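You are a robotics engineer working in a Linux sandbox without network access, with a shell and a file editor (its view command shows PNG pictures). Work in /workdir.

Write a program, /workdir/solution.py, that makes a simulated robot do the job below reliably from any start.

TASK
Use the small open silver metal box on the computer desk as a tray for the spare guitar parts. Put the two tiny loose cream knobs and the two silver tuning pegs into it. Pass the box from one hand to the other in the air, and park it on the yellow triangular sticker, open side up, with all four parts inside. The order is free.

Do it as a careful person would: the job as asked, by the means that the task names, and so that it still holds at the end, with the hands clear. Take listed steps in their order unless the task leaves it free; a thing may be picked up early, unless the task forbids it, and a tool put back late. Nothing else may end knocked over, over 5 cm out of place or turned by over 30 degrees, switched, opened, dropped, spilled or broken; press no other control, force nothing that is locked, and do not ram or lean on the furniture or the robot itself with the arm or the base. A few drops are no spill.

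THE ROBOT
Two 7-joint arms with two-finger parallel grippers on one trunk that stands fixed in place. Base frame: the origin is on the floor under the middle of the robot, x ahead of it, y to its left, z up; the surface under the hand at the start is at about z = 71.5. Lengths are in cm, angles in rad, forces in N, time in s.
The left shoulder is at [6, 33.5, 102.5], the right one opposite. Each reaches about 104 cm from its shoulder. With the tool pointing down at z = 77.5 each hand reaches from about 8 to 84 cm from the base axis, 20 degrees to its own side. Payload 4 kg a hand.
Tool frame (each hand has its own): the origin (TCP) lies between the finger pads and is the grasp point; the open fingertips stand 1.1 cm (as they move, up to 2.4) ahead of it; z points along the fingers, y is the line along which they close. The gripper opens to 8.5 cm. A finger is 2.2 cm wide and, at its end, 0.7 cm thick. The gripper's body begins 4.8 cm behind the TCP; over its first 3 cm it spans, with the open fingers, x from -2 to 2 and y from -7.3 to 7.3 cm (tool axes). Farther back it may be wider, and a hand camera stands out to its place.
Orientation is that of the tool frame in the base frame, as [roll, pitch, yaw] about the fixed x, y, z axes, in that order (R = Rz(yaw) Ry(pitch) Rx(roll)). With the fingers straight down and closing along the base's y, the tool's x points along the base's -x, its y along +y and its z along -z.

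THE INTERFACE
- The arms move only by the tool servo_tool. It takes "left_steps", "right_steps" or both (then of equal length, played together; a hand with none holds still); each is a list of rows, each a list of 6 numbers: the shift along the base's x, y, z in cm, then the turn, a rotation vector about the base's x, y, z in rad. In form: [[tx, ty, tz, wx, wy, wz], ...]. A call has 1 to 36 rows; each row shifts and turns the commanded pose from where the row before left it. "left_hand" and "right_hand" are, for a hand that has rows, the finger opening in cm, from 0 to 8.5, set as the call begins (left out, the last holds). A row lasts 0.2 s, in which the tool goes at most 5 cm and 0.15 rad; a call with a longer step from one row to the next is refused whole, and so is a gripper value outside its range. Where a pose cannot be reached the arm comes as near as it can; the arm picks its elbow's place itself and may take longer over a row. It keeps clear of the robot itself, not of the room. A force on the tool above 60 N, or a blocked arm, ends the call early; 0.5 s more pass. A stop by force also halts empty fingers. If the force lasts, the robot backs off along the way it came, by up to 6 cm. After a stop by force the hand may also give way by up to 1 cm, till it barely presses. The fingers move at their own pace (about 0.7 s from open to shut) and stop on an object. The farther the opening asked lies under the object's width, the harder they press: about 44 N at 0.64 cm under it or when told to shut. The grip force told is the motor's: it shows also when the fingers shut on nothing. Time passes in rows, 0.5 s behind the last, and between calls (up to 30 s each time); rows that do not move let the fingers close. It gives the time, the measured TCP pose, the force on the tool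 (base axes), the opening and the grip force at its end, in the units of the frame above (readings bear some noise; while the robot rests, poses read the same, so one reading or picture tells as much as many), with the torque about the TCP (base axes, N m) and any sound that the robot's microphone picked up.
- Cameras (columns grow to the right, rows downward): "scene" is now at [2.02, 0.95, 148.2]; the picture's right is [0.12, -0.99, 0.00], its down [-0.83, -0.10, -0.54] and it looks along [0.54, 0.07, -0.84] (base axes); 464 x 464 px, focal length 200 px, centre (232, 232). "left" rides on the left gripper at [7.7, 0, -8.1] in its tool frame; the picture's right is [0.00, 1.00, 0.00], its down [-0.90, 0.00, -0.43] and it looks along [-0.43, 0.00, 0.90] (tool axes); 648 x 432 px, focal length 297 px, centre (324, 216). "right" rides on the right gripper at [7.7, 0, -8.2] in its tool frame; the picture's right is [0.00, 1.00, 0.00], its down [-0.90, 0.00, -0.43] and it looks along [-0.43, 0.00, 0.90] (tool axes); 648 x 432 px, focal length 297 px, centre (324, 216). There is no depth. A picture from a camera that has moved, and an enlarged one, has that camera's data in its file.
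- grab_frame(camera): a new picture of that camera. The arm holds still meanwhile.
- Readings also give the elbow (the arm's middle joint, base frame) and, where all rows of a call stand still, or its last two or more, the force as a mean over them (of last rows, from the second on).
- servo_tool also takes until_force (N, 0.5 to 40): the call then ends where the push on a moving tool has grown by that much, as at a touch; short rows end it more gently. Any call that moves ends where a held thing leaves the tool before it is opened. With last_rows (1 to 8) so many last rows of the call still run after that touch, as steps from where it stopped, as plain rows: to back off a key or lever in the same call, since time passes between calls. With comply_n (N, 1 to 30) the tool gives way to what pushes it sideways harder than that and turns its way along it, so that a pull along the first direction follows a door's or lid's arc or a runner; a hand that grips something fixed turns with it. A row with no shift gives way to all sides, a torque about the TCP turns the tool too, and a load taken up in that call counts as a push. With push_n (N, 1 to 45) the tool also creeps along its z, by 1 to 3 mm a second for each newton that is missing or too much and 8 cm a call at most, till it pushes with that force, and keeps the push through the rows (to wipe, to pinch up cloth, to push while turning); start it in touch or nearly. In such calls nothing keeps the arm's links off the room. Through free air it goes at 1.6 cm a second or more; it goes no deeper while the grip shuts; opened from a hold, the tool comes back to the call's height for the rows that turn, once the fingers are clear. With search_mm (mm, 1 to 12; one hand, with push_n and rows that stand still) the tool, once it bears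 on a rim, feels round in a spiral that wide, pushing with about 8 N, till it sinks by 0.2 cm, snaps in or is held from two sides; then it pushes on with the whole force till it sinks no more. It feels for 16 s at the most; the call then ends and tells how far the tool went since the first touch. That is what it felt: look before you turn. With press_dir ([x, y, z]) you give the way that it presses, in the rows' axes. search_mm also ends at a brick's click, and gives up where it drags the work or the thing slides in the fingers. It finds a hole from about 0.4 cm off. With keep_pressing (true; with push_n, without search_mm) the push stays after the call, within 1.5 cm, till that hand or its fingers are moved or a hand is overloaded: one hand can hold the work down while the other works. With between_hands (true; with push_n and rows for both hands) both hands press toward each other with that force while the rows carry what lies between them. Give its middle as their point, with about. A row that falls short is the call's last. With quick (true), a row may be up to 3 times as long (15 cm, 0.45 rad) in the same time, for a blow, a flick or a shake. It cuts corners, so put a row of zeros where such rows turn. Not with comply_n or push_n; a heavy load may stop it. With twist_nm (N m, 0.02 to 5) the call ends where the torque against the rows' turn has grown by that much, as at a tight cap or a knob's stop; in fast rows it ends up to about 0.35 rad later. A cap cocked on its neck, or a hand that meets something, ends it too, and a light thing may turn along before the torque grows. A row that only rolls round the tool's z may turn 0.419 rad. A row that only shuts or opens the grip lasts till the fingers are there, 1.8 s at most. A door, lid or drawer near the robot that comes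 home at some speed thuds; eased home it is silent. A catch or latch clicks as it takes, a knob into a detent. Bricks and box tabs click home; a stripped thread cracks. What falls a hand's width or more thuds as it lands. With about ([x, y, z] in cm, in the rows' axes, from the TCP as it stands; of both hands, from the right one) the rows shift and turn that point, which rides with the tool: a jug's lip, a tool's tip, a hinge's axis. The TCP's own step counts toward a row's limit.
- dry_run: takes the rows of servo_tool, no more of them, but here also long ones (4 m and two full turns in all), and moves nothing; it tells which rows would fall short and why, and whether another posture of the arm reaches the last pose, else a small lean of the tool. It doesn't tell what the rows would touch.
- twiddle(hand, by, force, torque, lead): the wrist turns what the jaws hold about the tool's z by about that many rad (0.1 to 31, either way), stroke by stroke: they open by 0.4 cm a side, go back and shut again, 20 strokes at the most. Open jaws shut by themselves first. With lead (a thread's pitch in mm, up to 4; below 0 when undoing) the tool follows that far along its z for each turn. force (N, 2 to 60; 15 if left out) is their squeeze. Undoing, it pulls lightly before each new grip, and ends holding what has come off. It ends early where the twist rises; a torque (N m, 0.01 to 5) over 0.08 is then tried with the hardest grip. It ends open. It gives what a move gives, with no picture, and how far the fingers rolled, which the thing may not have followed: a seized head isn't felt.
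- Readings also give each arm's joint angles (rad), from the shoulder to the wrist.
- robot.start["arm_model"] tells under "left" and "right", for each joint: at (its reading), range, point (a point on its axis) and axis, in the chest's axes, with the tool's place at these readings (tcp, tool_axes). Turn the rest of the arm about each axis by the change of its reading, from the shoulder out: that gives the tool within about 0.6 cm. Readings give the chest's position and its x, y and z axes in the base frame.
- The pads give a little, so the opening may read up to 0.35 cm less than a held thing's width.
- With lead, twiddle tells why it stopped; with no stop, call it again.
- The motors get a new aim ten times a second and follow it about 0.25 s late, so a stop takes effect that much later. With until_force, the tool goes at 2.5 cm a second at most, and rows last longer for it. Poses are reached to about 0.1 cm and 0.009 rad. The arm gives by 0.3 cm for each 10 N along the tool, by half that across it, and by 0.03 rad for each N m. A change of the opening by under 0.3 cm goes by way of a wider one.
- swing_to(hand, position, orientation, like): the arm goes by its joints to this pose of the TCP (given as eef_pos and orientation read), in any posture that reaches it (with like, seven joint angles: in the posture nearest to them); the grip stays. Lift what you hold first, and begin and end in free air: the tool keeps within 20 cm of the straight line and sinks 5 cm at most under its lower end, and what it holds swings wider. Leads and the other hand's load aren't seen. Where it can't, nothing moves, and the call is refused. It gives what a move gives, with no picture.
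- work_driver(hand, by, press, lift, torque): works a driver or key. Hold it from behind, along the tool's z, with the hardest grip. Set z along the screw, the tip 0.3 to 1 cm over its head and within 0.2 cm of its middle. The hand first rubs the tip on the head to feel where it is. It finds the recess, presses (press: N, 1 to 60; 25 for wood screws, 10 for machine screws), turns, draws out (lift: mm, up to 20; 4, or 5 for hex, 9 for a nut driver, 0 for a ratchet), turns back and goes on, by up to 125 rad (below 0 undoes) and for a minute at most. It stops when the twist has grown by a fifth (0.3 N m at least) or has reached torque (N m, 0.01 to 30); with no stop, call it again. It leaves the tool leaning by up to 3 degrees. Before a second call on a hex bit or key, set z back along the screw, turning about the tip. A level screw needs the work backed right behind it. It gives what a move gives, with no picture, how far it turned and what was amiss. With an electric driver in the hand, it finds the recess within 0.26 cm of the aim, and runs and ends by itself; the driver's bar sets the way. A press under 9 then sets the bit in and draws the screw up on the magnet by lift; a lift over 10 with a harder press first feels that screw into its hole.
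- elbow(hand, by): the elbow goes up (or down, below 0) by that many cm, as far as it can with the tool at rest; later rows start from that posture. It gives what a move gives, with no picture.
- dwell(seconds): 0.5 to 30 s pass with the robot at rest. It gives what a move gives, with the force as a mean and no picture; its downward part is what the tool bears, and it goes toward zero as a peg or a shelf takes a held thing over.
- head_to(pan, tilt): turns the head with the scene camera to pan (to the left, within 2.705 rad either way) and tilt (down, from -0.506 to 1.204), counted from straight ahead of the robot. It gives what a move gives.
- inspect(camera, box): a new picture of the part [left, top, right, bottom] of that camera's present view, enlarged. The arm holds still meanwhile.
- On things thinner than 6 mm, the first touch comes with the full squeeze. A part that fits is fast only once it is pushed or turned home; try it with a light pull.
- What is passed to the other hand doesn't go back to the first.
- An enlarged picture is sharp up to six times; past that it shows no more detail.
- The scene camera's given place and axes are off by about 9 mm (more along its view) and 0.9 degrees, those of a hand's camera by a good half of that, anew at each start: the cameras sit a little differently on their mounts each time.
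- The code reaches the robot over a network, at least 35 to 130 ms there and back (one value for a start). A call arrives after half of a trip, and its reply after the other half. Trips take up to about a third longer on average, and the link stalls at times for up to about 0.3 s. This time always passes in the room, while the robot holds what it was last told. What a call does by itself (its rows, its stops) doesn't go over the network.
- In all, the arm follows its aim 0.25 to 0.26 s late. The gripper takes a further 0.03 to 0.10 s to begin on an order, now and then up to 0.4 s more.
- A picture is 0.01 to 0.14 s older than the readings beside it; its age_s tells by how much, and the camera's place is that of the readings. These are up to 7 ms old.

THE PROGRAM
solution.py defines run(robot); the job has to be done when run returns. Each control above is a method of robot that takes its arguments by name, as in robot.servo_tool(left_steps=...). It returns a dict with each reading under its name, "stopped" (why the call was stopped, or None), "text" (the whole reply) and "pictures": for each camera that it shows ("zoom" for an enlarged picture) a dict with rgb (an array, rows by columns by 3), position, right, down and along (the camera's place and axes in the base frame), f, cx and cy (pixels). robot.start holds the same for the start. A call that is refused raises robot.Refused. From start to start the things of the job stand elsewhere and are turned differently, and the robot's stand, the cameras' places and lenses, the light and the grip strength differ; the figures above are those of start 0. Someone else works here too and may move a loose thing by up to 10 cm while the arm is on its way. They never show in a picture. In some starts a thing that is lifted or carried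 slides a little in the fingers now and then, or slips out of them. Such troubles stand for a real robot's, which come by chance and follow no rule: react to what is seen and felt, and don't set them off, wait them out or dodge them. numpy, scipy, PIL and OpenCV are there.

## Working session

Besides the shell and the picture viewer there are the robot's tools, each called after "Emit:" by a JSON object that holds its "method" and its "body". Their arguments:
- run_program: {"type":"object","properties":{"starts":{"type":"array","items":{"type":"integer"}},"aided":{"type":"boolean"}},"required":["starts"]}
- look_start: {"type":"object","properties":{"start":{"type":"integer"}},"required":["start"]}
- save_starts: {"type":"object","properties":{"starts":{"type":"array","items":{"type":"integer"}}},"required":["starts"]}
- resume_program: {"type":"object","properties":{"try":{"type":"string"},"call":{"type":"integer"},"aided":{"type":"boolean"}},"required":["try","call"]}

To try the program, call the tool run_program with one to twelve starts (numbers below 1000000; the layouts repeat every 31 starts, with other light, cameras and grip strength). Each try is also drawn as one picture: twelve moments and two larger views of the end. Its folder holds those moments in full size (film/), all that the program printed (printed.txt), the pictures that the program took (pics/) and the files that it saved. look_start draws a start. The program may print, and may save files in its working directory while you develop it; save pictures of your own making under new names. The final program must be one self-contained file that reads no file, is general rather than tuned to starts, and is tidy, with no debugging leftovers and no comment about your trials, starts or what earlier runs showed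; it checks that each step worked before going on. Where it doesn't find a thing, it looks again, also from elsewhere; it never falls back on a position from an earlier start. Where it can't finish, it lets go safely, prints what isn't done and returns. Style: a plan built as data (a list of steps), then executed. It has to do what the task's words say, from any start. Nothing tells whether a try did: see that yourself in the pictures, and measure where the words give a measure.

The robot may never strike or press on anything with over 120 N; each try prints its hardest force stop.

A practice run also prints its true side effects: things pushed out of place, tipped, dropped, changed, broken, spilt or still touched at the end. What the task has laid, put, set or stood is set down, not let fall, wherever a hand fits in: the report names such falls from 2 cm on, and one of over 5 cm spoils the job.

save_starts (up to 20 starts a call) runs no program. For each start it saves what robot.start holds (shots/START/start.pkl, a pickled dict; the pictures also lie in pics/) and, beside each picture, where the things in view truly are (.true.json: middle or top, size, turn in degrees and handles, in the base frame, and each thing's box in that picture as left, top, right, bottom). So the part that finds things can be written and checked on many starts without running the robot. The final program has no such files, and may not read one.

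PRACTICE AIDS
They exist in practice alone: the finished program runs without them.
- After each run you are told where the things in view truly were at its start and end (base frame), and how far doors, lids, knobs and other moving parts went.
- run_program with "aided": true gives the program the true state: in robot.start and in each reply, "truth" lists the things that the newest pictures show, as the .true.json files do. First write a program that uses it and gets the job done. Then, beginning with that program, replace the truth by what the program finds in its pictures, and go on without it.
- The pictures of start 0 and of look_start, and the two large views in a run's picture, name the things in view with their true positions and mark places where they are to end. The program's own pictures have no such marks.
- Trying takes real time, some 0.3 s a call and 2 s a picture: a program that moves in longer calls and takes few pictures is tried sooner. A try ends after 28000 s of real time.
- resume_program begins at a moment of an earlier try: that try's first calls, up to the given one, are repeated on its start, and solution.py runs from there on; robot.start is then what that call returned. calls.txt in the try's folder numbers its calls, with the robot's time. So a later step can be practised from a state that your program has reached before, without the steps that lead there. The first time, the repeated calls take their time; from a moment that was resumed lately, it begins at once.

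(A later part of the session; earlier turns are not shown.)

```bash
cd /workdir; cat > tabulate.py <<'E'
import json,pickle,sys,glob
for s in range(31):
    st=pickle.load(open(f'shots/{s}/start.pkl','rb'))
    T={}
    for c in ['scene','left','right']:
        for t in json.load(open(f'shots/{s}/pics/000_{c}.true.json'))['things']:
            T[(t['name'],tuple(t['centre']))]=t
    print('---',s,'L',st['left_eef_pos'],'R',st['right_eef_pos'],st['head pan, tilt'])
    for (n,c),t in sorted(T.items()):
        if 'key' in n: continue
        print('   ',n,c,t.get('yaw'),t.get('tilt'),t.get('size'),t.get('now',''))
E
python3 tabulate.py
```

```text
--- 0 L [43.89, 13.71, 107.18] R [40.96, -20.89, 111.17] [0.124, 0.998]
    microphone boom (49.1, -23.3, 95.0) None None None -0.0
    microphone stand (48.0, -39.7, 88.7) -90.0 0 [16.0, 16.0, 34.5] 
    open pedal shell (46.0, 9.5, 73.3) -38.0 0 [6.6, 12.0, 3.6] 
    spare guitar knob (69.8, -36.1, 82.3) -90.0 0 [1.5, 1.5, 1.8] 
    spare guitar knob (70.3, -34.4, 82.3) -90.0 0 [1.5, 1.5, 1.8] 
    spare tuning peg (45.1, 19.9, 73.0) -38.0 0 [4.3, 1.8, 3.0] 
    spare tuning peg (50.0, -9.1, 73.0) 115.0 0 [4.3, 1.8, 3.0] 
    square monitor screen (76.4, -32.3, 100.8) None None None -0.1
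    triangle sticker (47.9, 33.6, 71.5) -168.0 0 [12.5, 9.0, 0.1] 
    wireless microphone (48.2, -0.4, 91.1) -90.0 0 [9.2, 5.1, 20.4] 
--- 1 L [43.49, 14.92, 109.66] R [29.75, -58.42, 106.95] [0.03, 0.922]
    microphone stand (48.0, -39.7, 88.7) -90.0 0 [16.0, 16.0, 34.5] 
    open pedal shell (44.1, 1.7, 73.3) -14.0 0 [6.6, 12.0, 3.6] 
    spare guitar knob (69.8, -36.1, 82.3) -90.0 0 [1.5, 1.5, 1.8] 
    spare guitar knob (70.3, -34.4, 82.3) -90.0 0 [1.5, 1.5, 1.8] 
    spare tuning peg (44.5, -10.9, 73.0) -100.0 0 [4.3, 1.8, 3.0] 
    spare tuning peg (53.0, 22.8, 73.0) -18.0 0 [4.3, 1.8, 3.0] 
    triangle sticker (44.7, 34.7, 71.5) -73.0 0 [12.5, 9.0, 0.1] 
    wireless microphone (48.2, -0.4, 91.1) -90.0 0 [9.2, 5.1, 20.4] 
--- 2 L [50.44, 20.3, 101.41] R [50.04, -21.22, 105.47] [-0.12, 1.045]
    guitar pick (64.7, -23.0, 80.1) 10.0 0 [2.6, 3.0, 0.1] 
    microphone boom (49.1, -23.3, 95.0) None None None -0.0
    open pedal shell (45.6, 8.1, 73.3) 148.0 0 [6.6, 12.0, 3.6] 
    spare guitar knob (69.8, -36.1, 82.3) -90.0 0 [1.5, 1.5, 1.8] 
    spare guitar knob (70.3, -34.4, 82.3) -90.0 0 [1.5, 1.5, 1.8] 
    spare tuning peg (45.5, 28.6, 73.0) -96.0 0 [4.3, 1.8, 3.0] 
    spare tuning peg (48.6, -16.1, 73.0) -92.0 0 [4.3, 1.8, 3.0] 
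    square monitor screen (76.4, -32.3, 100.8) None None None -0.1
    triangle sticker (55.1, 33.2, 71.5) -90.0 0 [12.5, 9.0, 0.1] 
    wireless microphone (48.2, -0.4, 91.1) -90.0 0 [9.2, 5.1, 20.4] 
--- 3 L [42.29, 18.02, 107.18] R [48.51, -24.48, 100.73] [0.033, 0.85]
    ballpoint pen (66.5, -28.0, 80.4) -36.0 90 [0.7, 0.7, 10.4] 
    guitar pick (58.5, -39.8, 80.1) -20.0 0 [2.6, 3.0, 0.1] 
    guitar pick (59.7, -23.0, 80.1) 10.0 0 [2.6, 3.0, 0.1] 
    guitar pick (62.1, -20.1, 80.1) -70.0 0 [2.6, 3.0, 0.1] 
    headphones (75.2, -27.2, 108.7) -126.0 1 [6.2, 12.9, 18.1] 
    microphone boom (44.1, -23.3, 95.0) None None None -0.0
    open pedal shell (41.1, 17.3, 73.3) 85.0 0 [6.6, 12.0, 3.6] 
    pen cap (63.7, -31.8, 80.4) -36.0 90 [0.8, 0.7, 2.7] 
    spare guitar knob (64.8, -36.1, 82.3) -90.0 0 [1.5, 1.5, 1.8] 
    spare guitar knob (65.3, -34.4, 82.3) -90.0 0 [1.5, 1.5, 1.8] 
    spare tuning peg (40.1, -14.7, 73.0) -4.0 0 [4.3, 1.8, 3.0] 
    spare tuning peg (40.3, 5.1, 73.0) 109.0 0 [4.3, 1.8, 3.0] 
    square monitor power button (61.4, -43.4, 87.1) None None None -0.0
    square monitor screen (71.4, -32.3, 100.8) None None None -0.1
    triangle sticker (40.4, 33.7, 71.5) -119.0 0 [12.5, 9.0, 0.1] 
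    wireless microphone (43.2, -0.4, 91.1) -90.0 0 [9.2, 5.1, 20.4] 
--- 4 L [44.27, 12.51, 103.88] R [47.06, -27.18, 105.56] [0.11, 0.967]
    microphone boom (69.1, -23.3, 95.0) None None None -0.0
    microphone stand (68.0, -39.7, 88.7) -90.0 0 [16.0, 16.0, 34.5] 
    open pedal shell (64.0, -1.4, 73.3) 1.0 0 [6.6, 12.0, 3.6] 
    screw clamp (60.3, -38.8, 70.5) -82.0 0 [1.6, 5.5, 8.6] 
    spare guitar knob (89.8, -36.1, 82.3) -90.0 0 [1.5, 1.5, 1.8] 
    spare guitar knob (90.3, -34.4, 82.3) -90.0 0 [1.5, 1.5, 1.8] 
    spare tuning peg (68.4, 21.9, 73.0) 123.0 0 [4.3, 1.8, 3.0] 
    spare tuning peg (73.1, -13.3, 73.0) -144.0 0 [4.3, 1.8, 3.0] 
    triangle sticker (67.3, 35.5, 71.5) 89.0 0 [12.5, 9.0, 0.1] 
    wireless microphone (68.2, -0.4, 91.1) -90.0 0 [9.2, 5.1, 20.4] 
--- 5 L [44.21, 12.64, 104.37] R [53.06, -33.45, 101.48] [0.113, 1.011]
    ballpoint pen (71.5, -28.0, 80.4) -36.0 90 [0.7, 0.7, 10.4] 
    guitar pick (63.5, -39.8, 80.1) -20.0 0 [2.6, 3.0, 0.1] 
    guitar pick (64.7, -23.0, 80.1) 10.0 0 [2.6, 3.0, 0.1] 
    headphones (80.2, -27.2, 108.7) -126.0 1 [6.2, 12.9, 18.1] 
    microphone boom (49.1, -23.3, 95.0) None None None -0.0
    microphone stand (48.0, -39.7, 88.7) -90.0 0 [16.0, 16.0, 34.5] 
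    open pedal shell (42.6, 0.0, 73.3) 2.0 0 [6.6, 12.0, 3.6] 
    pen cap (68.7, -31.8, 80.4) -36.0 90 [0.8, 0.7, 2.7] 
    soda can (67.2, -50.5, 85.1) -95.0 0 [5.8, 5.8, 10.2] 
    spare guitar knob (69.8, -36.1, 82.3) -90.0 0 [1.5, 1.5, 1.8] 
    spare guitar knob (70.3, -34.4, 82.3) -90.0 0 [1.5, 1.5, 1.8] 
    spare tuning peg (46.7, -12.9, 73.0) 26.0 0 [4.3, 1.8, 3.0] 
    spare tuning peg (52.1, 20.0, 73.0) 180.0 0 [4.3, 1.8, 3.0] 
    square monitor screen (76.4, -32.3, 100.8) None None None -0.1
    triangle sticker (55.1, 33.2, 71.5) -90.0 0 [12.5, 9.0, 0.1] 
    wireless microphone (48.2, -0.4, 91.1) -90.0 0 [9.2, 5.1, 20.4] 
--- 6 L [44.39, 11.97, 110.05] R [46.97, -27.38, 106.69] [-0.014, 1.147]
    ballpoint pen (66.5, -28.0, 80.4) -36.0 90 [0.7, 0.7, 10.4] 
    guitar pick (58.5, -39.8, 80.1) -20.0 0 [2.6, 3.0, 0.1] 
    guitar pick (59.7, -23.0, 80.1) 10.0 0 [2.6, 3.0, 0.1] 
    guitar pick (62.1, -20.1, 80.1) -70.0 0 [2.6, 3.0, 0.1] 
    headphones (75.2, -27.2, 108.7) -126.0 1 [6.2, 12.9, 18.1] 
    microphone boom (44.1, -23.3, 95.0) None None None -0.0
    microphone stand (43.0, -39.7, 88.7) -90.0 0 [16.0, 16.0, 34.5] 
    open pedal shell (41.4, 3.3, 73.3) 150.0 0 [6.6, 12.0, 3.6] 
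    pen cap (63.7, -31.8, 80.4) -36.0 90 [0.8, 0.7, 2.7] 
    spare guitar knob (64.8, -36.1, 82.3) -90.0 0 [1.5, 1.5, 1.8] 
    spare guitar knob (65.3, -34.4, 82.3) -90.0 0 [1.5, 1.5, 1.8] 
    spare tuning peg (41.9, 26.7, 73.0) -107.0 0 [4.3, 1.8, 3.0] 
    spare tuning peg (44.0, -14.1, 73.0) 125.0 0 [4.3, 1.8, 3.0] 
    square monitor screen (71.4, -32.3, 100.8) None None None -0.1
    triangle sticker (50.1, 33.2, 71.5) -90.0 0 [12.5, 9.0, 0.1] 
    wireless microphone (43.2, -0.4, 91.1) -90.0 0 [9.2, 5.1, 20.4] 
--- 7 L [49.68, 22.09, 101.66] R [49.48, -22.52, 106.66] [0.086, 1.121]
    guitar pick (64.7, -23.0, 80.1) 10.0 0 [2.6, 3.0, 0.1] 
    microphone boom (49.1, -23.3, 95.0) None None None -0.0
    open pedal shell (46.3, 1.9, 73.3) 98.0 0 [6.6, 12.0, 3.6] 
    spare guitar knob (69.8, -36.1, 82.3) -90.0 0 [1.5, 1.5, 1.8] 
    spare guitar knob (70.3, -34.4, 82.3) -90.0 0 [1.5, 1.5, 1.8] 
    spare tuning peg (44.3, 18.7, 73.0) 14.0 0 [4.3, 1.8, 3.0] 
    spare tuning peg (45.2, -6.8, 73.0) 153.0 0 [4.3, 1.8, 3.0] 
    square monitor screen (76.4, -32.3, 100.8) None None None -0.1
    triangle sticker (55.1, 33.2, 71.5) -90.0 0 [12.5, 9.0, 0.1] 
    wireless microphone (48.2, -0.4, 91.1) -90.0 0 [9.2, 5.1, 20.4] 
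--- 8 L [43.65, 14.43, 109.89] R [49.01, -23.52, 103.68] [0.044, 0.995]
    ballpoint pen (66.5, -23.0, 80.4) -36.0 90 [0.7, 0.7, 10.4] 
    guitar pick (58.5, -34.8, 80.1) -20.0 0 [2.6, 3.0, 0.1] 
    guitar pick (59.7, -18.0, 80.1) 10.0 0 [2.6, 3.0, 0.1] 
    guitar pick (62.1, -15.1, 80.1) -70.0 0 [2.6, 3.0, 0.1] 
    headphones (75.2, -22.2, 108.7) -126.0 1 [6.2, 12.9, 18.1] 
    microphone boom (44.1, -18.3, 95.0) None None None -0.0
    microphone stand (43.0, -34.7, 88.7) -90.0 0 [16.0, 16.0, 34.5] 
    open pedal shell (40.2, 3.6, 73.3) 8.0 0 [6.6, 12.0, 3.6] 
    pen cap (63.7, -26.8, 80.4) -36.0 90 [0.8, 0.7, 2.7] 
    spare guitar knob (64.8, -31.1, 82.3) -90.0 0 [1.5, 1.5, 1.8] 
    spare guitar knob (65.3, -29.4, 82.3) -90.0 0 [1.5, 1.5, 1.8] 
    spare tuning peg (42.9, 17.6, 73.0) -88.0 0 [4.3, 1.8, 3.0] 
    spare tuning peg (44.9, -13.3, 73.0) 38.0 0 [4.3, 1.8, 3.0] 
    square monitor screen (71.4, -27.3, 100.8) None None None -0.1
    triangle sticker (50.1, 38.2, 71.5) -90.0 0 [12.5, 9.0, 0.1] 
    wireless microphone (43.2, 4.6, 91.1) -90.0 0 [9.2, 5.1, 20.4] 
--- 9 L [49.95, 21.44, 101.06] R [51.07, -18.61, 103.22] [0.065, 0.969]
    ballpoint pen (66.5, -23.0, 80.4) -36.0 90 [0.7, 0.7, 10.4] 
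    guitar pick (59.7, -18.0, 80.1) 10.0 0 [2.6, 3.0, 0.1] 
    guitar pick (62.1, -15.1, 80.1) -70.0 0 [2.6, 3.0, 0.1] 
    headphones (75.2, -22.2, 108.7) -126.0 1 [6.2, 12.9, 18.1] 
    microphone boom (44.1, -18.3, 95.0) None None None -0.0
    open pedal shell (43.7, 20.3, 73.3) 41.0 0 [6.6, 12.0, 3.6] 
    pen cap (63.7, -26.8, 80.4) -36.0 90 [0.8, 0.7, 2.7] 
    spare guitar knob (64.8, -31.1, 82.3) -90.0 0 [1.5, 1.5, 1.8] 
    spare guitar knob (65.3, -29.4, 82.3) -90.0 0 [1.5, 1.5, 1.8] 
    spare tuning peg (39.6, 9.6, 73.0) -136.0 0 [4.3, 1.8, 3.0] 
    spare tuning peg (42.8, -4.2, 73.0) -113.0 0 [4.3, 1.8, 3.0] 
    square monitor power button (61.4, -38.4, 87.1) None None None -0.0
    square monitor screen (71.4, -27.3, 100.8) None None None -0.1
    triangle sticker (40.4, 37.9, 71.5) -104.0 0 [12.5, 9.0, 0.1] 
    wireless microphone (43.2, 4.6, 91.1) -90.0 0 [9.2, 5.1, 20.4] 
--- 10 L [49.55, 22.35, 106.44] R [41.44, -19.91, 110.88] [-0.026, 1.004]
    headphones (70.3, -27.1, 108.7) -126.0 1 [6.2, 12.9, 18.1] 
    microphone boom (39.1, -23.3, 95.0) None None None -0.0
    open pedal shell (38.6, 11.5, 73.3) -29.0 0 [6.6, 12.0, 3.6] 
    spare guitar knob (59.8, -36.0, 82.3) -90.0 0 [1.5, 1.5, 1.8] 
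    spare guitar knob (60.3, -34.4, 82.3) -90.0 0 [1.5, 1.5, 1.8] 
    spare tuning peg (33.8, 26.2, 73.0) 121.0 0 [4.3, 1.8, 3.0] 
    spare tuning peg (42.0, 0.4, 73.0) -142.0 0 [4.3, 1.8, 3.0] 
    square monitor screen (66.4, -32.3, 100.8) None None None -0.1
    triangle sticker (45.1, 33.2, 71.5) -90.0 0 [12.5, 9.0, 0.1] 
    wireless microphone (38.2, -0.4, 91.1) -90.0 0 [9.2, 5.1, 20.4] 
--- 11 L [50.23, 20.76, 105.1] R [48.87, -23.78, 105.28] [0.068, 1.059]
    ballpoint pen (66.5, -28.0, 80.4) -36.0 90 [0.7, 0.7, 10.4] 
    guitar pick (58.5, -39.8, 80.1) -20.0 0 [2.6, 3.0, 0.1] 
    guitar pick (59.7, -23.0, 80.1) 10.0 0 [2.6, 3.0, 0.1] 
    guitar pick (62.1, -20.1, 80.1) -70.0 0 [2.6, 3.0, 0.1] 
    headphones (75.2, -27.2, 108.7) -126.0 1 [6.2, 12.9, 18.1] 
    microphone boom (44.1, -23.3, 95.0) None None None -0.0
    open pedal shell (42.6, 9.5, 73.3) 104.0 0 [6.6, 12.0, 3.6] 
    pen cap (63.7, -31.8, 80.4) -36.0 90 [0.8, 0.7, 2.7] 
    spare guitar knob (64.8, -36.1, 82.3) -90.0 0 [1.5, 1.5, 1.8] 
    spare guitar knob (65.3, -34.4, 82.3) -90.0 0 [1.5, 1.5, 1.8] 
    spare tuning peg (40.0, -1.2, 73.0) -24.0 0 [4.3, 1.8, 3.0] 
    spare tuning peg (47.8, 22.4, 73.0) 17.0 0 [4.3, 1.8, 3.0] 
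    square monitor power button (61.4, -43.4, 87.1) None None None -0.0
    square monitor screen (71.4, -32.3, 100.8) None None None -0.1
    triangle sticker (43.8, 34.8, 71.5) -88.0 0 [12.5, 9.0, 0.1] 
    wireless microphone (43.2, -0.4, 91.1) -90.0 0 [9.2, 5.1, 20.4] 
--- 12 L [42.16, 18.34, 107.43] R [50.44, -20.2, 105.22] [0.099, 0.974]
    ballpoint pen (71.5, -28.0, 80.4) -36.0 90 [0.7, 0.7, 10.4] 
    guitar pick (63.5, -39.8, 80.1) -20.0 0 [2.6, 3.0, 0.1] 
    guitar pick (64.7, -23.0, 80.1) 10.0 0 [2.6, 3.0, 0.1] 
    guitar pick (67.1, -20.1, 80.1) -70.0 0 [2.6, 3.0, 0.1] 
    headphones (80.2, -27.2, 108.7) -126.0 1 [6.2, 12.9, 18.1] 
    microphone boom (49.1, -23.3, 95.0) None None None -0.0
    microphone stand (48.0, -39.7, 88.7) -90.0 0 [16.0, 16.0, 34.5] 
    open pedal shell (44.3, 7.0, 73.3) 164.0 0 [6.6, 12.0, 3.6] 
    pen cap (68.7, -31.8, 80.4) -36.0 90 [0.8, 0.7, 2.7] 
    spare tuning peg (45.7, -12.4, 73.0) 37.0 0 [4.3, 1.8, 3.0] 
    spare tuning peg (51.4, 21.7, 73.0) -65.0 0 [4.3, 1.8, 3.0] 
    square monitor power button (66.4, -43.4, 87.1) None None None -0.0
    square monitor screen (76.4, -32.3, 100.8) None None None -0.1
    triangle sticker (44.4, 34.5, 71.5) 84.0 0 [12.5, 9.0, 0.1] 
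    wireless microphone (48.2, -0.4, 91.1) -90.0 0 [9.2, 5.1, 20.4] 
--- 13 L [43.32, 15.42, 110.37] R [41.33, -20.17, 111.29] [0.079, 0.941]
    guitar pick (64.7, -23.0, 80.1) 10.0 0 [2.6, 3.0, 0.1] 
    guitar pick (67.1, -20.1, 80.1) -70.0 0 [2.6, 3.0, 0.1] 
    headphones (80.3, -27.1, 108.7) -126.0 1 [6.2, 12.9, 18.1] 
    microphone boom (49.1, -23.3, 95.0) None None None -0.0
    microphone stand (48.0, -39.7, 88.7) -90.0 0 [16.0, 16.0, 34.5] 
    open pedal shell (45.2, 7.9, 73.3) 175.0 0 [6.6, 12.0, 3.6] 
    spare guitar knob (69.8, -36.0, 82.3) -90.0 0 [1.5, 1.5, 1.8] 
    spare guitar knob (70.3, -34.4, 82.3) -90.0 0 [1.5, 1.5, 1.8] 
    spare tuning peg (42.2, -25.7, 73.0) 80.0 0 [4.3, 1.8, 3.0] 
    spare tuning peg (47.3, 23.8, 73.0) -91.0 0 [4.3, 1.8, 3.0] 
    square monitor screen (76.4, -32.3, 100.8) None None None -0.1
    triangle sticker (44.9, 35.1, 71.5) 175.0 0 [12.5, 9.0, 0.1] 
    wireless microphone (48.2, -0.4, 91.1) -90.0 0 [9.2, 5.1, 20.4] 
--- 14 L [50.04, 21.2, 100.95] R [28.51, -59.33, 109.59] [-0.073, 0.922]
    open pedal shell (46.0, -1.2, 73.3) -2.0 0 [6.6, 12.0, 3.6] 
    spare guitar knob (69.8, -36.1, 82.3) -90.0 0 [1.5, 1.5, 1.8] 
    spare tuning peg (48.9, -20.5, 73.0) -101.0 0 [4.3, 1.8, 3.0] 
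    spare tuning peg (49.8, 22.8, 73.0) -111.0 0 [4.3, 1.8, 3.0] 
    triangle sticker (55.1, 33.2, 71.5) -90.0 0 [12.5, 9.0, 0.1] 
    wireless microphone (48.2, -0.4, 91.1) -90.0 0 [9.2, 5.1, 20.4] 
--- 15 L [52.42, 14.34, 102.97] R [30.07, -58.14, 110.4] [0.049, 0.934]
    open pedal shell (47.7, 7.4, 73.3) -179.0 0 [6.6, 12.0, 3.6] 
    spare guitar knob (69.8, -36.1, 82.3) -90.0 0 [1.5, 1.5, 1.8] 
    spare guitar knob (70.3, -34.4, 82.3) -90.0 0 [1.5, 1.5, 1.8] 
    spare tuning peg (43.6, 18.8, 73.0) 18.0 0 [4.3, 1.8, 3.0] 
    spare tuning peg (44.4, -14.8, 73.0) -7.0 0 [4.3, 1.8, 3.0] 
    triangle sticker (47.5, 34.2, 71.5) 152.0 0 [12.5, 9.0, 0.1] 
    wireless microphone (48.2, -0.4, 91.1) -90.0 0 [9.2, 5.1, 20.4] 
--- 16 L [49.4, 22.73, 102.66] R [32.94, -54.8, 111.06] [0.068, 0.7]
    open pedal shell (58.7, 12.8, 73.3) -175.0 0 [6.6, 12.0, 3.6] 
    spare tuning peg (61.0, -2.9, 73.0) -137.0 0 [4.3, 1.8, 3.0] 
    spare tuning peg (61.4, 26.8, 73.0) -68.0 0 [4.3, 1.8, 3.0] 
    triangle sticker (55.6, 40.8, 71.5) -2.0 0 [12.5, 9.0, 0.1] 
    wireless microphone (58.2, 9.6, 91.1) -90.0 0 [9.2, 5.1, 20.4] 
--- 17 L [51.97, 15.93, 102.85] R [39.51, -66.37, 101.01] [0.01, 1.009]
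    open pedal shell (46.3, 8.7, 73.3) 24.0 0 [6.6, 12.0, 3.6] 
    spare tuning peg (42.4, 19.1, 73.0) -104.0 0 [4.3, 1.8, 3.0] 
    spare tuning peg (44.1, -4.7, 73.0) -69.0 0 [4.3, 1.8, 3.0] 
    triangle sticker (47.8, 29.3, 71.5) 173.0 0 [12.5, 9.0, 0.1] 
    wireless microphone (48.2, -0.4, 91.1) -90.0 0 [9.2, 5.1, 20.4] 
--- 18 L [43.2, 15.74, 106.78] R [49.3, -22.93, 105.59] [0.084, 0.949]
    guitar pick (63.5, -39.8, 80.1) -20.0 0 [2.6, 3.0, 0.1] 
    guitar pick (64.7, -23.0, 80.1) 10.0 0 [2.6, 3.0, 0.1] 
    guitar pick (67.1, -20.1, 80.1) -70.0 0 [2.6, 3.0, 0.1] 
    headphones (80.2, -27.2, 108.7) -126.0 1 [6.2, 12.9, 18.1] 
    microphone boom (49.1, -23.3, 95.0) None None None -0.0
    microphone stand (48.0, -39.7, 88.7) -90.0 0 [16.0, 16.0, 34.5] 
    open pedal shell (46.6, 15.6, 73.3) -81.0 0 [6.6, 12.0, 3.6] 
    pen cap (68.7, -31.8, 80.4) -36.0 90 [0.8, 0.7, 2.7] 
    spare guitar knob (69.8, -36.1, 82.3) -90.0 0 [1.5, 1.5, 1.8] 
    spare guitar knob (70.3, -34.4, 82.3) -90.0 0 [1.5, 1.5, 1.8] 
    spare tuning peg (45.6, -0.9, 73.0) 175.0 0 [4.3, 1.8, 3.0] 
    spare tuning peg (50.0, 22.9, 73.0) 154.0 0 [4.3, 1.8, 3.0] 
    square monitor power button (66.4, -43.4, 87.1) None None None -0.0
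    square monitor screen (76.4, -32.3, 100.8) None None None -0.1
    triangle sticker (55.1, 33.2, 71.5) -90.0 0 [12.5, 9.0, 0.1] 
    wireless microphone (48.2, -0.4, 91.1) -90.0 0 [9.2, 5.1, 20.4] 
--- 19 L [44.5, 11.65, 111.04] R [28.32, -59.58, 109.57] [-0.058, 0.822]
    microphone boom (49.1, -23.3, 95.0) None None None -0.0
    open pedal shell (45.4, -4.4, 73.3) 63.0 0 [6.6, 12.0, 3.6] 
    spare guitar knob (69.8, -36.0, 82.3) -90.0 0 [1.5, 1.5, 1.8] 
    spare guitar knob (70.3, -34.4, 82.3) -90.0 0 [1.5, 1.5, 1.8] 
    spare tuning peg (51.8, -15.4, 73.0) 135.0 0 [4.3, 1.8, 3.0] 
    spare tuning peg (52.5, 21.2, 73.0) -11.0 0 [4.3, 1.8, 3.0] 
    triangle sticker (47.2, 32.0, 71.5) -81.0 0 [12.5, 9.0, 0.1] 
    wireless microphone (48.2, -0.4, 91.1) -90.0 0 [9.2, 5.1, 20.4] 
--- 20 L [42.32, 17.98, 109.26] R [50.91, -19.01, 101.73] [0.138, 0.984]
    ballpoint pen (66.5, -23.0, 80.4) -36.0 90 [0.7, 0.7, 10.4] 
    guitar pick (58.5, -34.8, 80.1) -20.0 0 [2.6, 3.0, 0.1] 
    guitar pick (59.7, -18.0, 80.1) 10.0 0 [2.6, 3.0, 0.1] 
    guitar pick (62.1, -15.1, 80.1) -70.0 0 [2.6, 3.0, 0.1] 
    headphones (75.3, -22.1, 108.7) -126.0 1 [6.2, 12.9, 18.1] 
    microphone boom (44.1, -18.3, 95.0) None None None -0.0
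    open pedal shell (43.4, -0.2, 73.3) -39.0 0 [6.6, 12.0, 3.6] 
    pen cap (63.7, -26.7, 80.4) -36.0 90 [0.8, 0.7, 2.7] 
    spare guitar knob (64.8, -31.0, 82.3) -90.0 0 [1.5, 1.5, 1.8] 
    spare guitar knob (65.3, -29.4, 82.3) -90.0 0 [1.5, 1.5, 1.8] 
    spare tuning peg (46.3, -10.4, 73.0) 32.0 0 [4.3, 1.8, 3.0] 
    spare tuning peg (47.6, 27.7, 73.0) 23.0 0 [4.3, 1.8, 3.0] 
    square monitor power button (61.4, -38.3, 87.1) None None None -0.0
    square monitor screen (71.4, -27.3, 100.8) None None None -0.1
    triangle sticker (43.3, 37.0, 71.5) 169.0 0 [12.5, 9.0, 0.1] 
    wireless microphone (43.2, 4.6, 91.1) -90.0 0 [9.2, 5.1, 20.4] 
--- 21 L [42.31, 18.01, 110.9] R [43.28, -15.53, 108.0] [-0.024, 0.991]
    ballpoint pen (66.5, -28.0, 80.4) -36.0 90 [0.7, 0.7, 10.4] 
    guitar pick (59.7, -23.0, 80.1) 10.0 0 [2.6, 3.0, 0.1] 
    guitar pick (62.1, -20.1, 80.1) -70.0 0 [2.6, 3.0, 0.1] 
    microphone boom (44.1, -23.3, 95.0) None None None -0.0
    open pedal shell (42.8, 17.2, 73.3) -122.0 0 [6.6, 12.0, 3.6] 
    pen cap (63.7, -31.7, 80.4) -36.0 90 [0.8, 0.7, 2.7] 
    spare tuning peg (36.8, 4.3, 73.0) 83.0 0 [4.3, 1.8, 3.0] 
    spare tuning peg (45.7, -6.1, 73.0) -171.0 0 [4.3, 1.8, 3.0] 
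    square monitor screen (71.4, -32.3, 100.8) None None None -0.1
    triangle sticker (42.4, 33.1, 71.5) 1.0 0 [12.5, 9.0, 0.1] 
    wireless microphone (43.2, -0.4, 91.1) -90.0 0 [9.2, 5.1, 20.4] 
--- 22 L [50.6, 19.81, 100.73] R [32.57, -55.35, 106.71] [-0.033, 0.822]
    open pedal shell (44.3, 20.7, 73.3) -11.0 0 [6.6, 12.0, 3.6] 
    spare guitar knob (69.8, -36.1, 82.3) -90.0 0 [1.5, 1.5, 1.8] 
    spare guitar knob (70.3, -34.4, 82.3) -90.0 0 [1.5, 1.5, 1.8] 
    spare tuning peg (46.0, -0.3, 73.0) 107.0 0 [4.3, 1.8, 3.0] 
    spare tuning peg (52.4, 20.4, 73.0) 41.0 0 [4.3, 1.8, 3.0] 
    triangle sticker (55.1, 33.2, 71.5) -90.0 0 [12.5, 9.0, 0.1] 
    wireless microphone (48.2, -0.4, 91.1) -90.0 0 [9.2, 5.1, 20.4] 
--- 23 L [43.25, 15.61, 108.09] R [50.19, -20.9, 105.62] [0.126, 0.82]
    ballpoint pen (61.5, -28.0, 80.4) -36.0 90 [0.7, 0.7, 10.4] 
    guitar pick (54.7, -23.0, 80.1) 10.0 0 [2.6, 3.0, 0.1] 
    guitar pick (57.1, -20.1, 80.1) -70.0 0 [2.6, 3.0, 0.1] 
    headphones (70.2, -27.2, 108.7) -126.0 1 [6.2, 12.9, 18.1] 
    microphone boom (39.1, -23.3, 95.0) None None None -0.0
    open pedal shell (40.3, 12.9, 73.3) -172.0 0 [6.6, 12.0, 3.6] 
    pen cap (58.7, -31.8, 80.4) -36.0 90 [0.8, 0.7, 2.7] 
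    spare guitar knob (59.8, -36.1, 82.3) -90.0 0 [1.5, 1.5, 1.8] 
    spare guitar knob (60.3, -34.4, 82.3) -90.0 0 [1.5, 1.5, 1.8] 
    spare tuning peg (36.4, 24.8, 73.0) -32.0 0 [4.3, 1.8, 3.0] 
    spare tuning peg (37.9, -2.8, 73.0) -43.0 0 [4.3, 1.8, 3.0] 
    square monitor (68.7, -34.3, 88.5) -126.0 0 [18.4, 16.7, 17.0] 
    square monitor power button (56.4, -43.4, 87.1) None None None -0.0
    square monitor screen (66.4, -32.3, 100.8) None None None -0.1
    triangle sticker (45.1, 33.2, 71.5) -90.0 0 [12.5, 9.0, 0.1] 
    wireless microphone (38.2, -0.4, 91.1) -90.0 0 [9.2, 5.1, 20.4] 
--- 24 L [53.31, 10.53, 102.4] R [46.08, -28.84, 106.79] [-0.012, 0.827]
    microphone boom (49.1, -23.3, 95.0) None None None -0.0
    open pedal shell (48.5, -8.9, 73.3) -19.0 0 [6.6, 12.0, 3.6] 
    spare guitar knob (69.8, -36.1, 82.3) -90.0 0 [1.5, 1.5, 1.8] 
    spare guitar knob (70.3, -34.4, 82.3) -90.0 0 [1.5, 1.5, 1.8] 
    spare tuning peg (46.9, 22.4, 73.0) -34.0 0 [4.3, 1.8, 3.0] 
    spare tuning peg (51.7, -21.9, 73.0) -127.0 0 [4.3, 1.8, 3.0] 
    triangle sticker (44.2, 33.3, 71.5) -89.0 0 [12.5, 9.0, 0.1] 
    wireless microphone (48.2, -0.4, 91.1) -90.0 0 [9.2, 5.1, 20.4] 
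--- 25 L [49.78, 21.84, 101.17] R [49.5, -22.51, 101.45] [0.07, 0.845]
    ballpoint pen (66.5, -28.0, 80.4) -36.0 90 [0.7, 0.7, 10.4] 
    guitar pick (59.7, -23.0, 80.1) 10.0 0 [2.6, 3.0, 0.1] 
    guitar pick (62.1, -20.1, 80.1) -70.0 0 [2.6, 3.0, 0.1] 
    headphones (75.2, -27.2, 108.7) -126.0 1 [6.2, 12.9, 18.1] 
    microphone boom (44.1, -23.3, 95.0) None None None -0.0
    open pedal shell (43.1, 12.9, 73.3) 116.0 0 [6.6, 12.0, 3.6] 
    pen cap (63.7, -31.8, 80.4) -36.0 90 [0.8, 0.7, 2.7] 
    spare guitar knob (64.8, -36.1, 82.3) -90.0 0 [1.5, 1.5, 1.8] 
    spare guitar knob (65.3, -34.4, 82.3) -90.0 0 [1.5, 1.5, 1.8] 
    spare tuning peg (40.1, 3.8, 73.0) -150.0 0 [4.3, 1.8, 3.0] 
    spare tuning peg (45.9, -5.5, 73.0) -103.0 0 [4.3, 1.8, 3.0] 
    square monitor power button (61.4, -43.4, 87.1) None None None -0.0
    square monitor screen (71.4, -32.3, 100.8) None None None -0.1
    triangle sticker (42.4, 34.2, 71.5) -53.0 0 [12.5, 9.0, 0.1] 
    wireless microphone (43.2, -0.4, 91.1) -90.0 0 [9.2, 5.1, 20.4] 
--- 26 L [49.05, 23.37, 106.24] R [44.15, -12.85, 111.49] [0.099, 0.901]
    microphone boom (44.1, -23.3, 95.0) None None None -0.0
    open pedal shell (41.1, 11.5, 73.3) -72.0 0 [6.6, 12.0, 3.6] 
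    spare guitar knob (64.8, -36.0, 82.3) -90.0 0 [1.5, 1.5, 1.8] 
    spare tuning peg (43.7, 24.6, 73.0) -178.0 0 [4.3, 1.8, 3.0] 
    spare tuning peg (46.9, -2.3, 73.0) 159.0 0 [4.3, 1.8, 3.0] 
    triangle sticker (50.1, 33.2, 71.5) -90.0 0 [12.5, 9.0, 0.1] 
    wireless microphone (43.2, -0.4, 91.1) -90.0 0 [9.2, 5.1, 20.4] 
--- 27 L [43.27, 15.6, 106.91] R [42.78, -16.83, 111.18] [0.143, 1.107]
    guitar pick (59.7, -18.0, 80.1) 10.0 0 [2.6, 3.0, 0.1] 
    headphones (75.2, -22.2, 108.7) -126.0 1 [6.2, 12.9, 18.1] 
    microphone boom (44.1, -18.3, 95.0) None None None -0.0
    open pedal shell (45.1, 10.2, 73.3) -16.0 0 [6.6, 12.0, 3.6] 
    spare guitar knob (64.8, -31.1, 82.3) -90.0 0 [1.5, 1.5, 1.8] 
    spare guitar knob (65.3, -29.4, 82.3) -90.0 0 [1.5, 1.5, 1.8] 
    spare tuning peg (35.7, 14.8, 73.0) 91.0 0 [4.3, 1.8, 3.0] 
    spare tuning peg (38.1, -7.9, 73.0) 51.0 0 [4.3, 1.8, 3.0] 
    square monitor screen (71.4, -27.3, 100.8) None None None -0.1
    triangle sticker (43.4, 35.0, 71.5) -94.0 0 [12.5, 9.0, 0.1] 
    wireless microphone (43.2, 4.6, 91.1) -90.0 0 [9.2, 5.1, 20.4] 
--- 28 L [43.91, 13.63, 108.52] R [38.03, -67.49, 103.08] [-0.042, 0.96]
    microphone stand (43.0, -39.7, 88.7) -90.0 0 [16.0, 16.0, 34.5] 
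    open pedal shell (41.0, 8.6, 73.3) -66.0 0 [6.6, 12.0, 3.6] 
    soda can (62.2, -50.5, 85.1) -95.0 0 [5.8, 5.8, 10.2] 
    spare guitar knob (64.8, -36.1, 82.3) -90.0 0 [1.5, 1.5, 1.8] 
    spare guitar knob (65.3, -34.4, 82.3) -90.0 0 [1.5, 1.5, 1.8] 
    spare tuning peg (43.2, -24.3, 73.0) 90.0 0 [4.3, 1.8, 3.0] 
    spare tuning peg (47.7, 22.7, 73.0) -167.0 0 [4.3, 1.8, 3.0] 
    triangle sticker (50.1, 33.2, 71.5) -90.0 0 [12.5, 9.0, 0.1] 
    wireless microphone (43.2, -0.4, 91.1) -90.0 0 [9.2, 5.1, 20.4] 
--- 29 L [44.2, 12.67, 109.68] R [28.37, -59.4, 110.42] [-0.01, 0.911]
    microphone boom (49.1, -23.3, 95.0) None None None -0.0
    open pedal shell (43.3, -6.4, 73.3) -169.0 0 [6.6, 12.0, 3.6] 
    spare guitar knob (69.8, -36.1, 82.3) -90.0 0 [1.5, 1.5, 1.8] 
    spare guitar knob (70.3, -34.4, 82.3) -90.0 0 [1.5, 1.5, 1.8] 
    spare tuning peg (50.5, 15.2, 73.0) -17.0 0 [4.3, 1.8, 3.0] 
    spare tuning peg (52.0, -3.5, 73.0) -80.0 0 [4.3, 1.8, 3.0] 
    triangle sticker (49.1, 33.0, 71.5) -85.0 0 [12.5, 9.0, 0.1] 
    wireless microphone (48.2, -0.4, 91.1) -90.0 0 [9.2, 5.1, 20.4] 
--- 30 L [43.02, 16.24, 107.6] R [28.83, -59.05, 111.07] [0.061, 1.019]
    open pedal shell (46.0, 3.7, 73.3) 56.0 0 [6.6, 12.0, 3.6] 
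    spare guitar knob (69.8, -36.1, 82.3) -90.0 0 [1.5, 1.5, 1.8] 
    spare tuning peg (43.4, 16.5, 73.0) -128.0 0 [4.3, 1.8, 3.0] 
    spare tuning peg (44.1, -14.1, 73.0) 107.0 0 [4.3, 1.8, 3.0] 
    triangle sticker (47.6, 30.2, 71.5) 1.0 0 [12.5, 9.0, 0.1] 
    wireless microphone (48.2, -0.4, 91.1) -90.0 0 [9.2, 5.1, 20.4] 
```

```bash
cd /workdir; python3 -c "
import cv2
for c in ['scene','left','right']:
    im=cv2.imread(f'shots/0/pics/000_{c}.png'); cv2.imwrite(f'/tmp/{c}.png',cv2.resize(im,None,fx=2.2,fy=2.2,interpolation=cv2.INTER_CUBIC))
"
```

```text
(no output)
```

View /tmp/right.png

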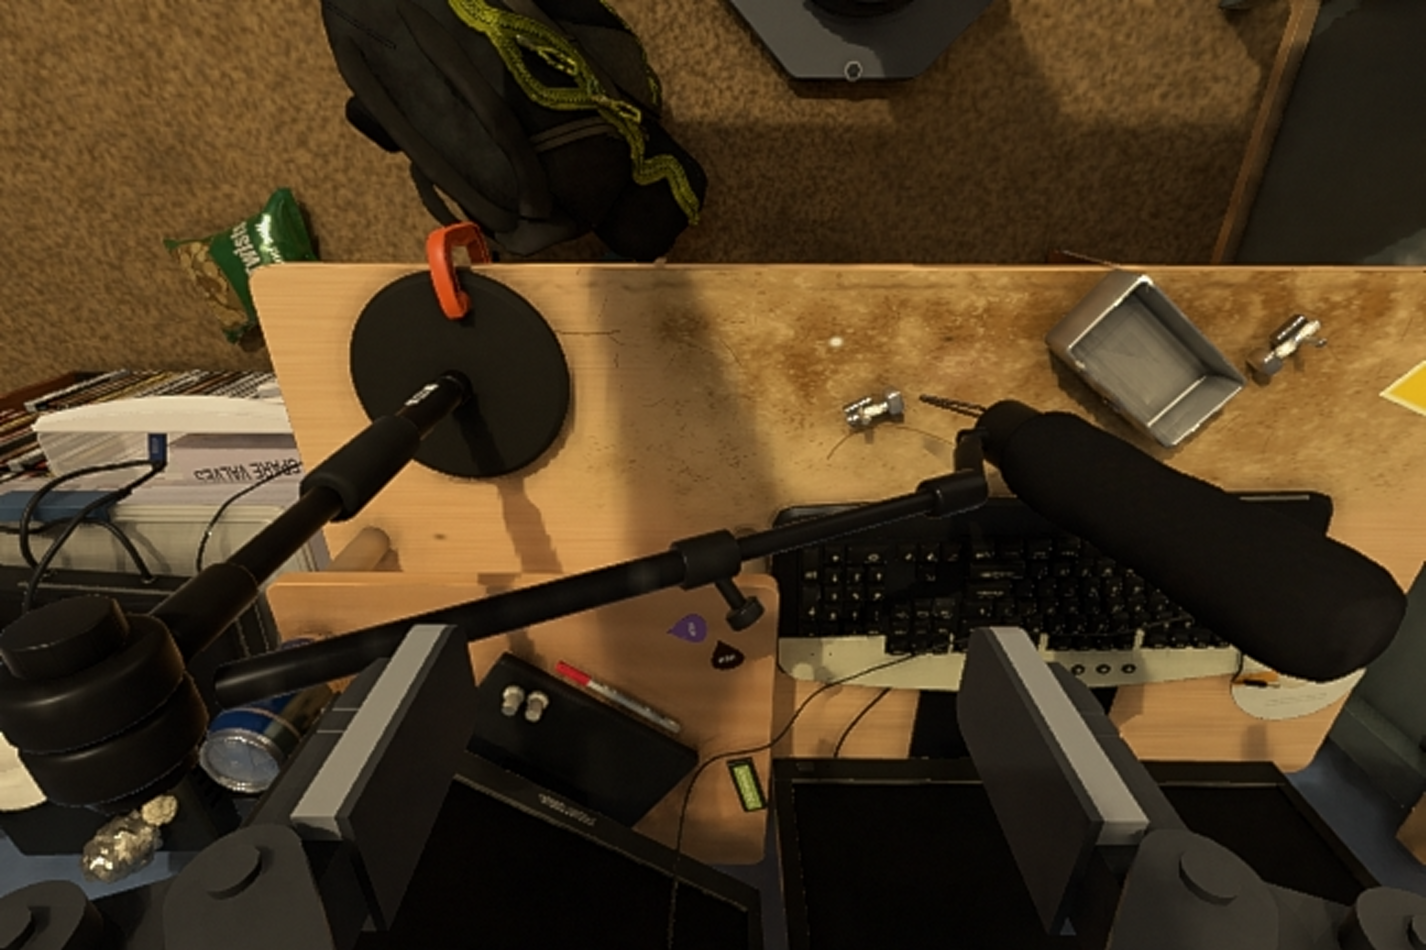

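View /tmp/left.png

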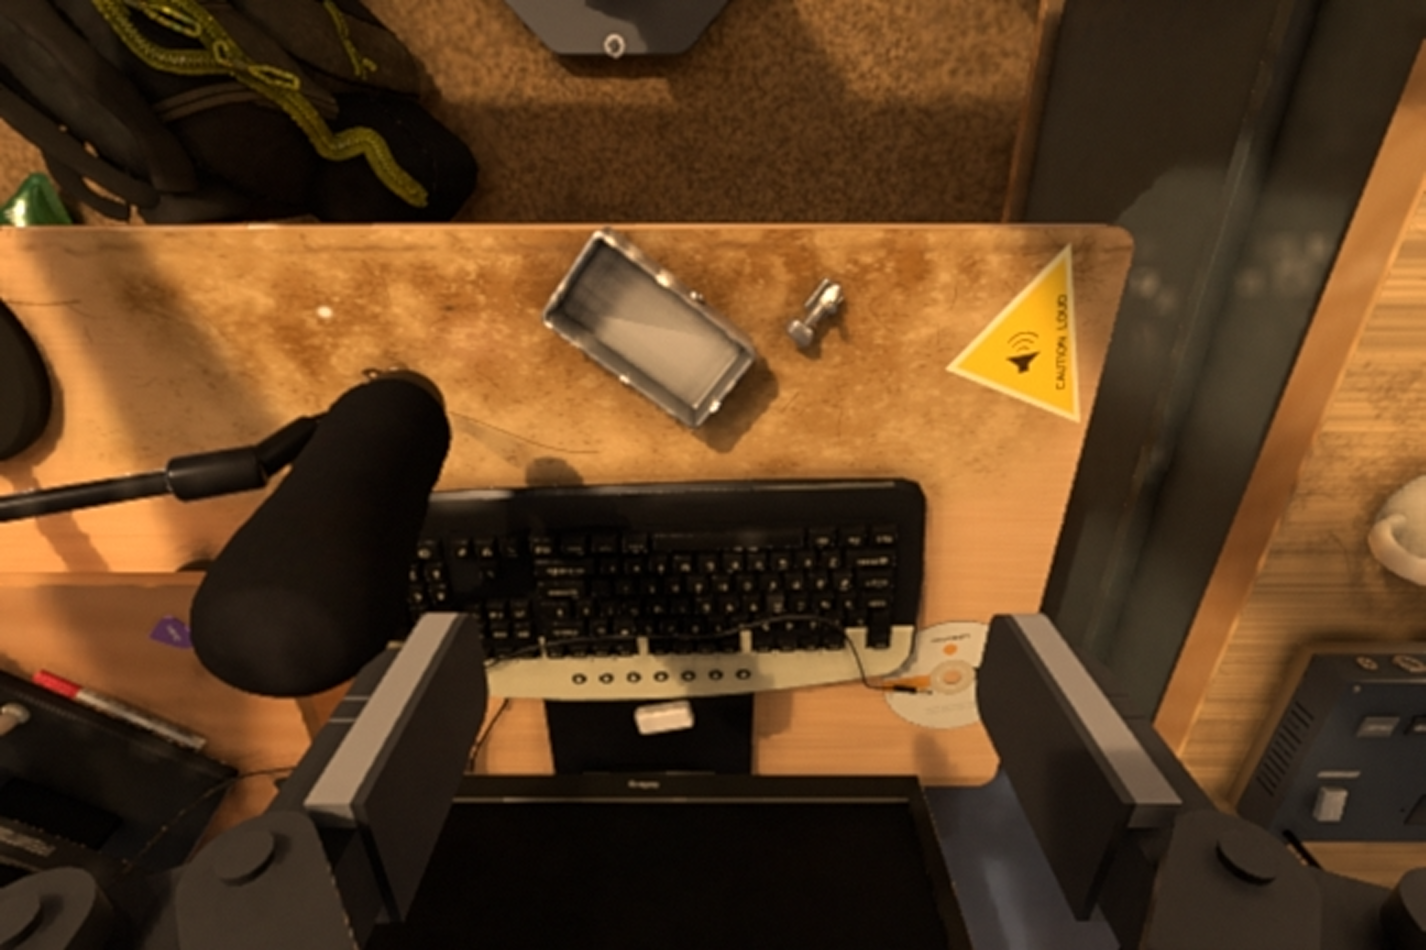

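View /tmp/scene.png

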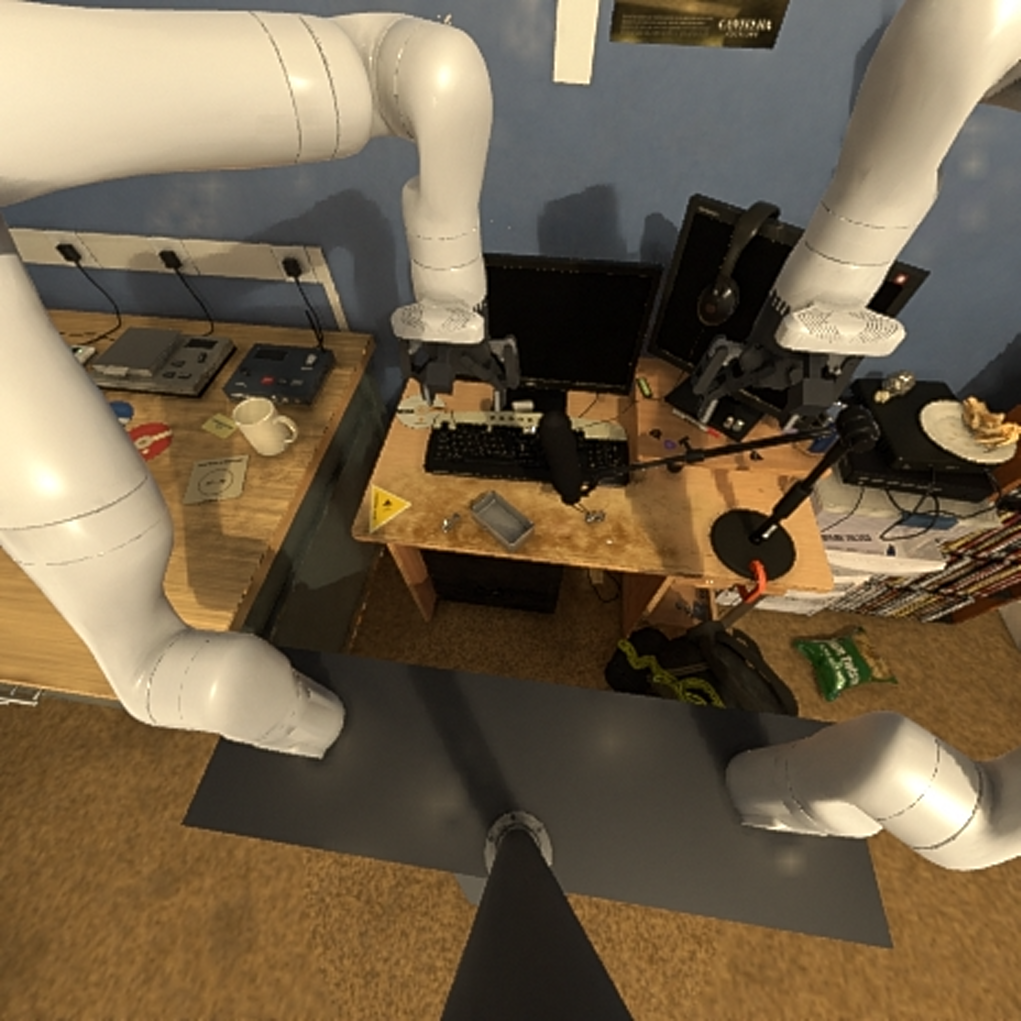

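```bash
mkdir -p /workdir/dev && cd /workdir/dev && cat > lib0.py <<'E'
import numpy as np, pickle, time, os
from scipy.spatial.transform import Rotation as Rot
def aim(az, tilt):
    a,t=np.radians(az),np.radians(tilt)
    z=np.array([np.sin(t)*np.cos(a),np.sin(t)*np.sin(a),-np.cos(t)]); y=np.array([-np.sin(a),np.cos(a),0])
    return np.column_stack([np.cross(y,z),y,z])
class Bot:
    def __init__(s,robot):
        s.r=robot; s.st=robot.start; s.log=[]
    def pose(s,h):
        return np.array(s.st[h+'_eef_pos'],float), Rot.from_euler('xyz',s.st[h+'_orientation']).as_matrix()
    def call(s,name,**k):
        o=getattr(s.r,name)(**k)
        if 'left_eef_pos' in o: s.st=o
        if o.get('stopped'): print('STOPPED',name,o['stopped'])
        return o
    def move(s,h,p,R=None,step=3.,turn=.12,**k):
        p0,R0=s.pose(h); R=R0 if R is None else R
        d=np.array(p)-p0; w=Rot.from_matrix(R@R0.T).as_rotvec()
        n=int(max(np.linalg.norm(d)/step,np.linalg.norm(w)/turn))+1
        while n>0 and True:
            m=min(n,36); rows=[list(np.r_[d,w]/n)]*m
            o=s.call('servo_tool',**{h+'_steps':rows},**k)
            if o.get('stopped'): break
            d=d*(1-m/n); w=w*(1-m/n); n-=m
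        p1,R1=s.pose(h)
        print(h,'->',np.round(p,1),'err',np.round(p1-p,2),round(Rot.from_matrix(R@R1.T).magnitude(),3),'elb',s.st[h+'_elbow'],'q',s.st[h+'_joint angles'])
        return o
    def snap(s,cam,tag,box=None):
        o=s.call('grab_frame',camera=cam) if box is None else s.call('inspect',camera=cam,box=box)
        p=o['pictures'][cam if box is None else 'zoom']
        s.log.append(dict(tag=tag,cam=cam,pic=p,st={k:v for k,v in s.st.items() if k not in('pictures','text')}))
        return o
    def save(s,name='log.pkl'):
        pickle.dump(s.log,open(name,'wb'))
E
cat > e1.py <<'E'
def run(robot):
    print(os.getcwd(), os.listdir('.'), os.path.exists('/workdir/dev/lib0.py'))
    b=Bot(robot)
    t=time.time()
    o=b.move('left',[35,25,112]); print(o['text']); print(o.keys(), list(o.get('pictures',{})), time.time()-t)
    t=time.time();o=b.snap('left','l0'); print(o['text'],o.keys(), time.time()-t)
    t=time.time();o=b.snap('left','l0z',[216,144,432,288]); print(o['text'],{k:(v if k!='rgb' else v.shape) for k,v in o['pictures']['zoom'].items()}, time.time()-t)
    b.move('right',[30,-22,112]); b.snap('right','r0')
    b.move('right',[30,-22,100],aim(0,35)); b.snap('right','r1')
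    b.move('right',[28,-22,88],aim(0,55)); b.snap('right','r2')
    b.move('right',[30,-5,88],aim(-15,55)); b.snap('right','r3')
    b.move('right',[30,-40,92],aim(15,50)); b.snap('right','r4')
    b.move('right',[30,-22,112],aim(0,20))
    b.move('right',[55,-20,108],aim(-35,20)); b.snap('right','r5')
    b.move('right',[58,-22,101],aim(-45,15)); b.snap('right','r6')
    b.move('right',[55,-20,110],aim(-35,20))
    b.move('right',[30,-22,112],aim(0,0))
    b.move('left',[45,22,95],aim(-70,40)); b.snap('left','l1')
    b.move('left',[56,18,95],aim(-85,45)); b.snap('left','l2')
    b.move('left',[35,20,112],aim(-60,40))
    b.move('left',[28,8,116],aim(-90,65)); b.snap('left','l3')
    b.move('right',[30,-22,112],aim(60,0)); b.snap('left','l4')
    b.move('right',[30,-22,112],aim(90,0)); b.snap('left','l5')
    b.move('right',[30,-22,112],aim(90,0),right_hand=1.5); b.snap('left','l6')
    o=b.call('dry_run',right_steps=[[30,0,0,0,0,0],[30,0,0,0,0,0]]); print(o)
    b.save()
E
cat lib0.py e1.py > ../solution.py
```

```text
(no output)
```

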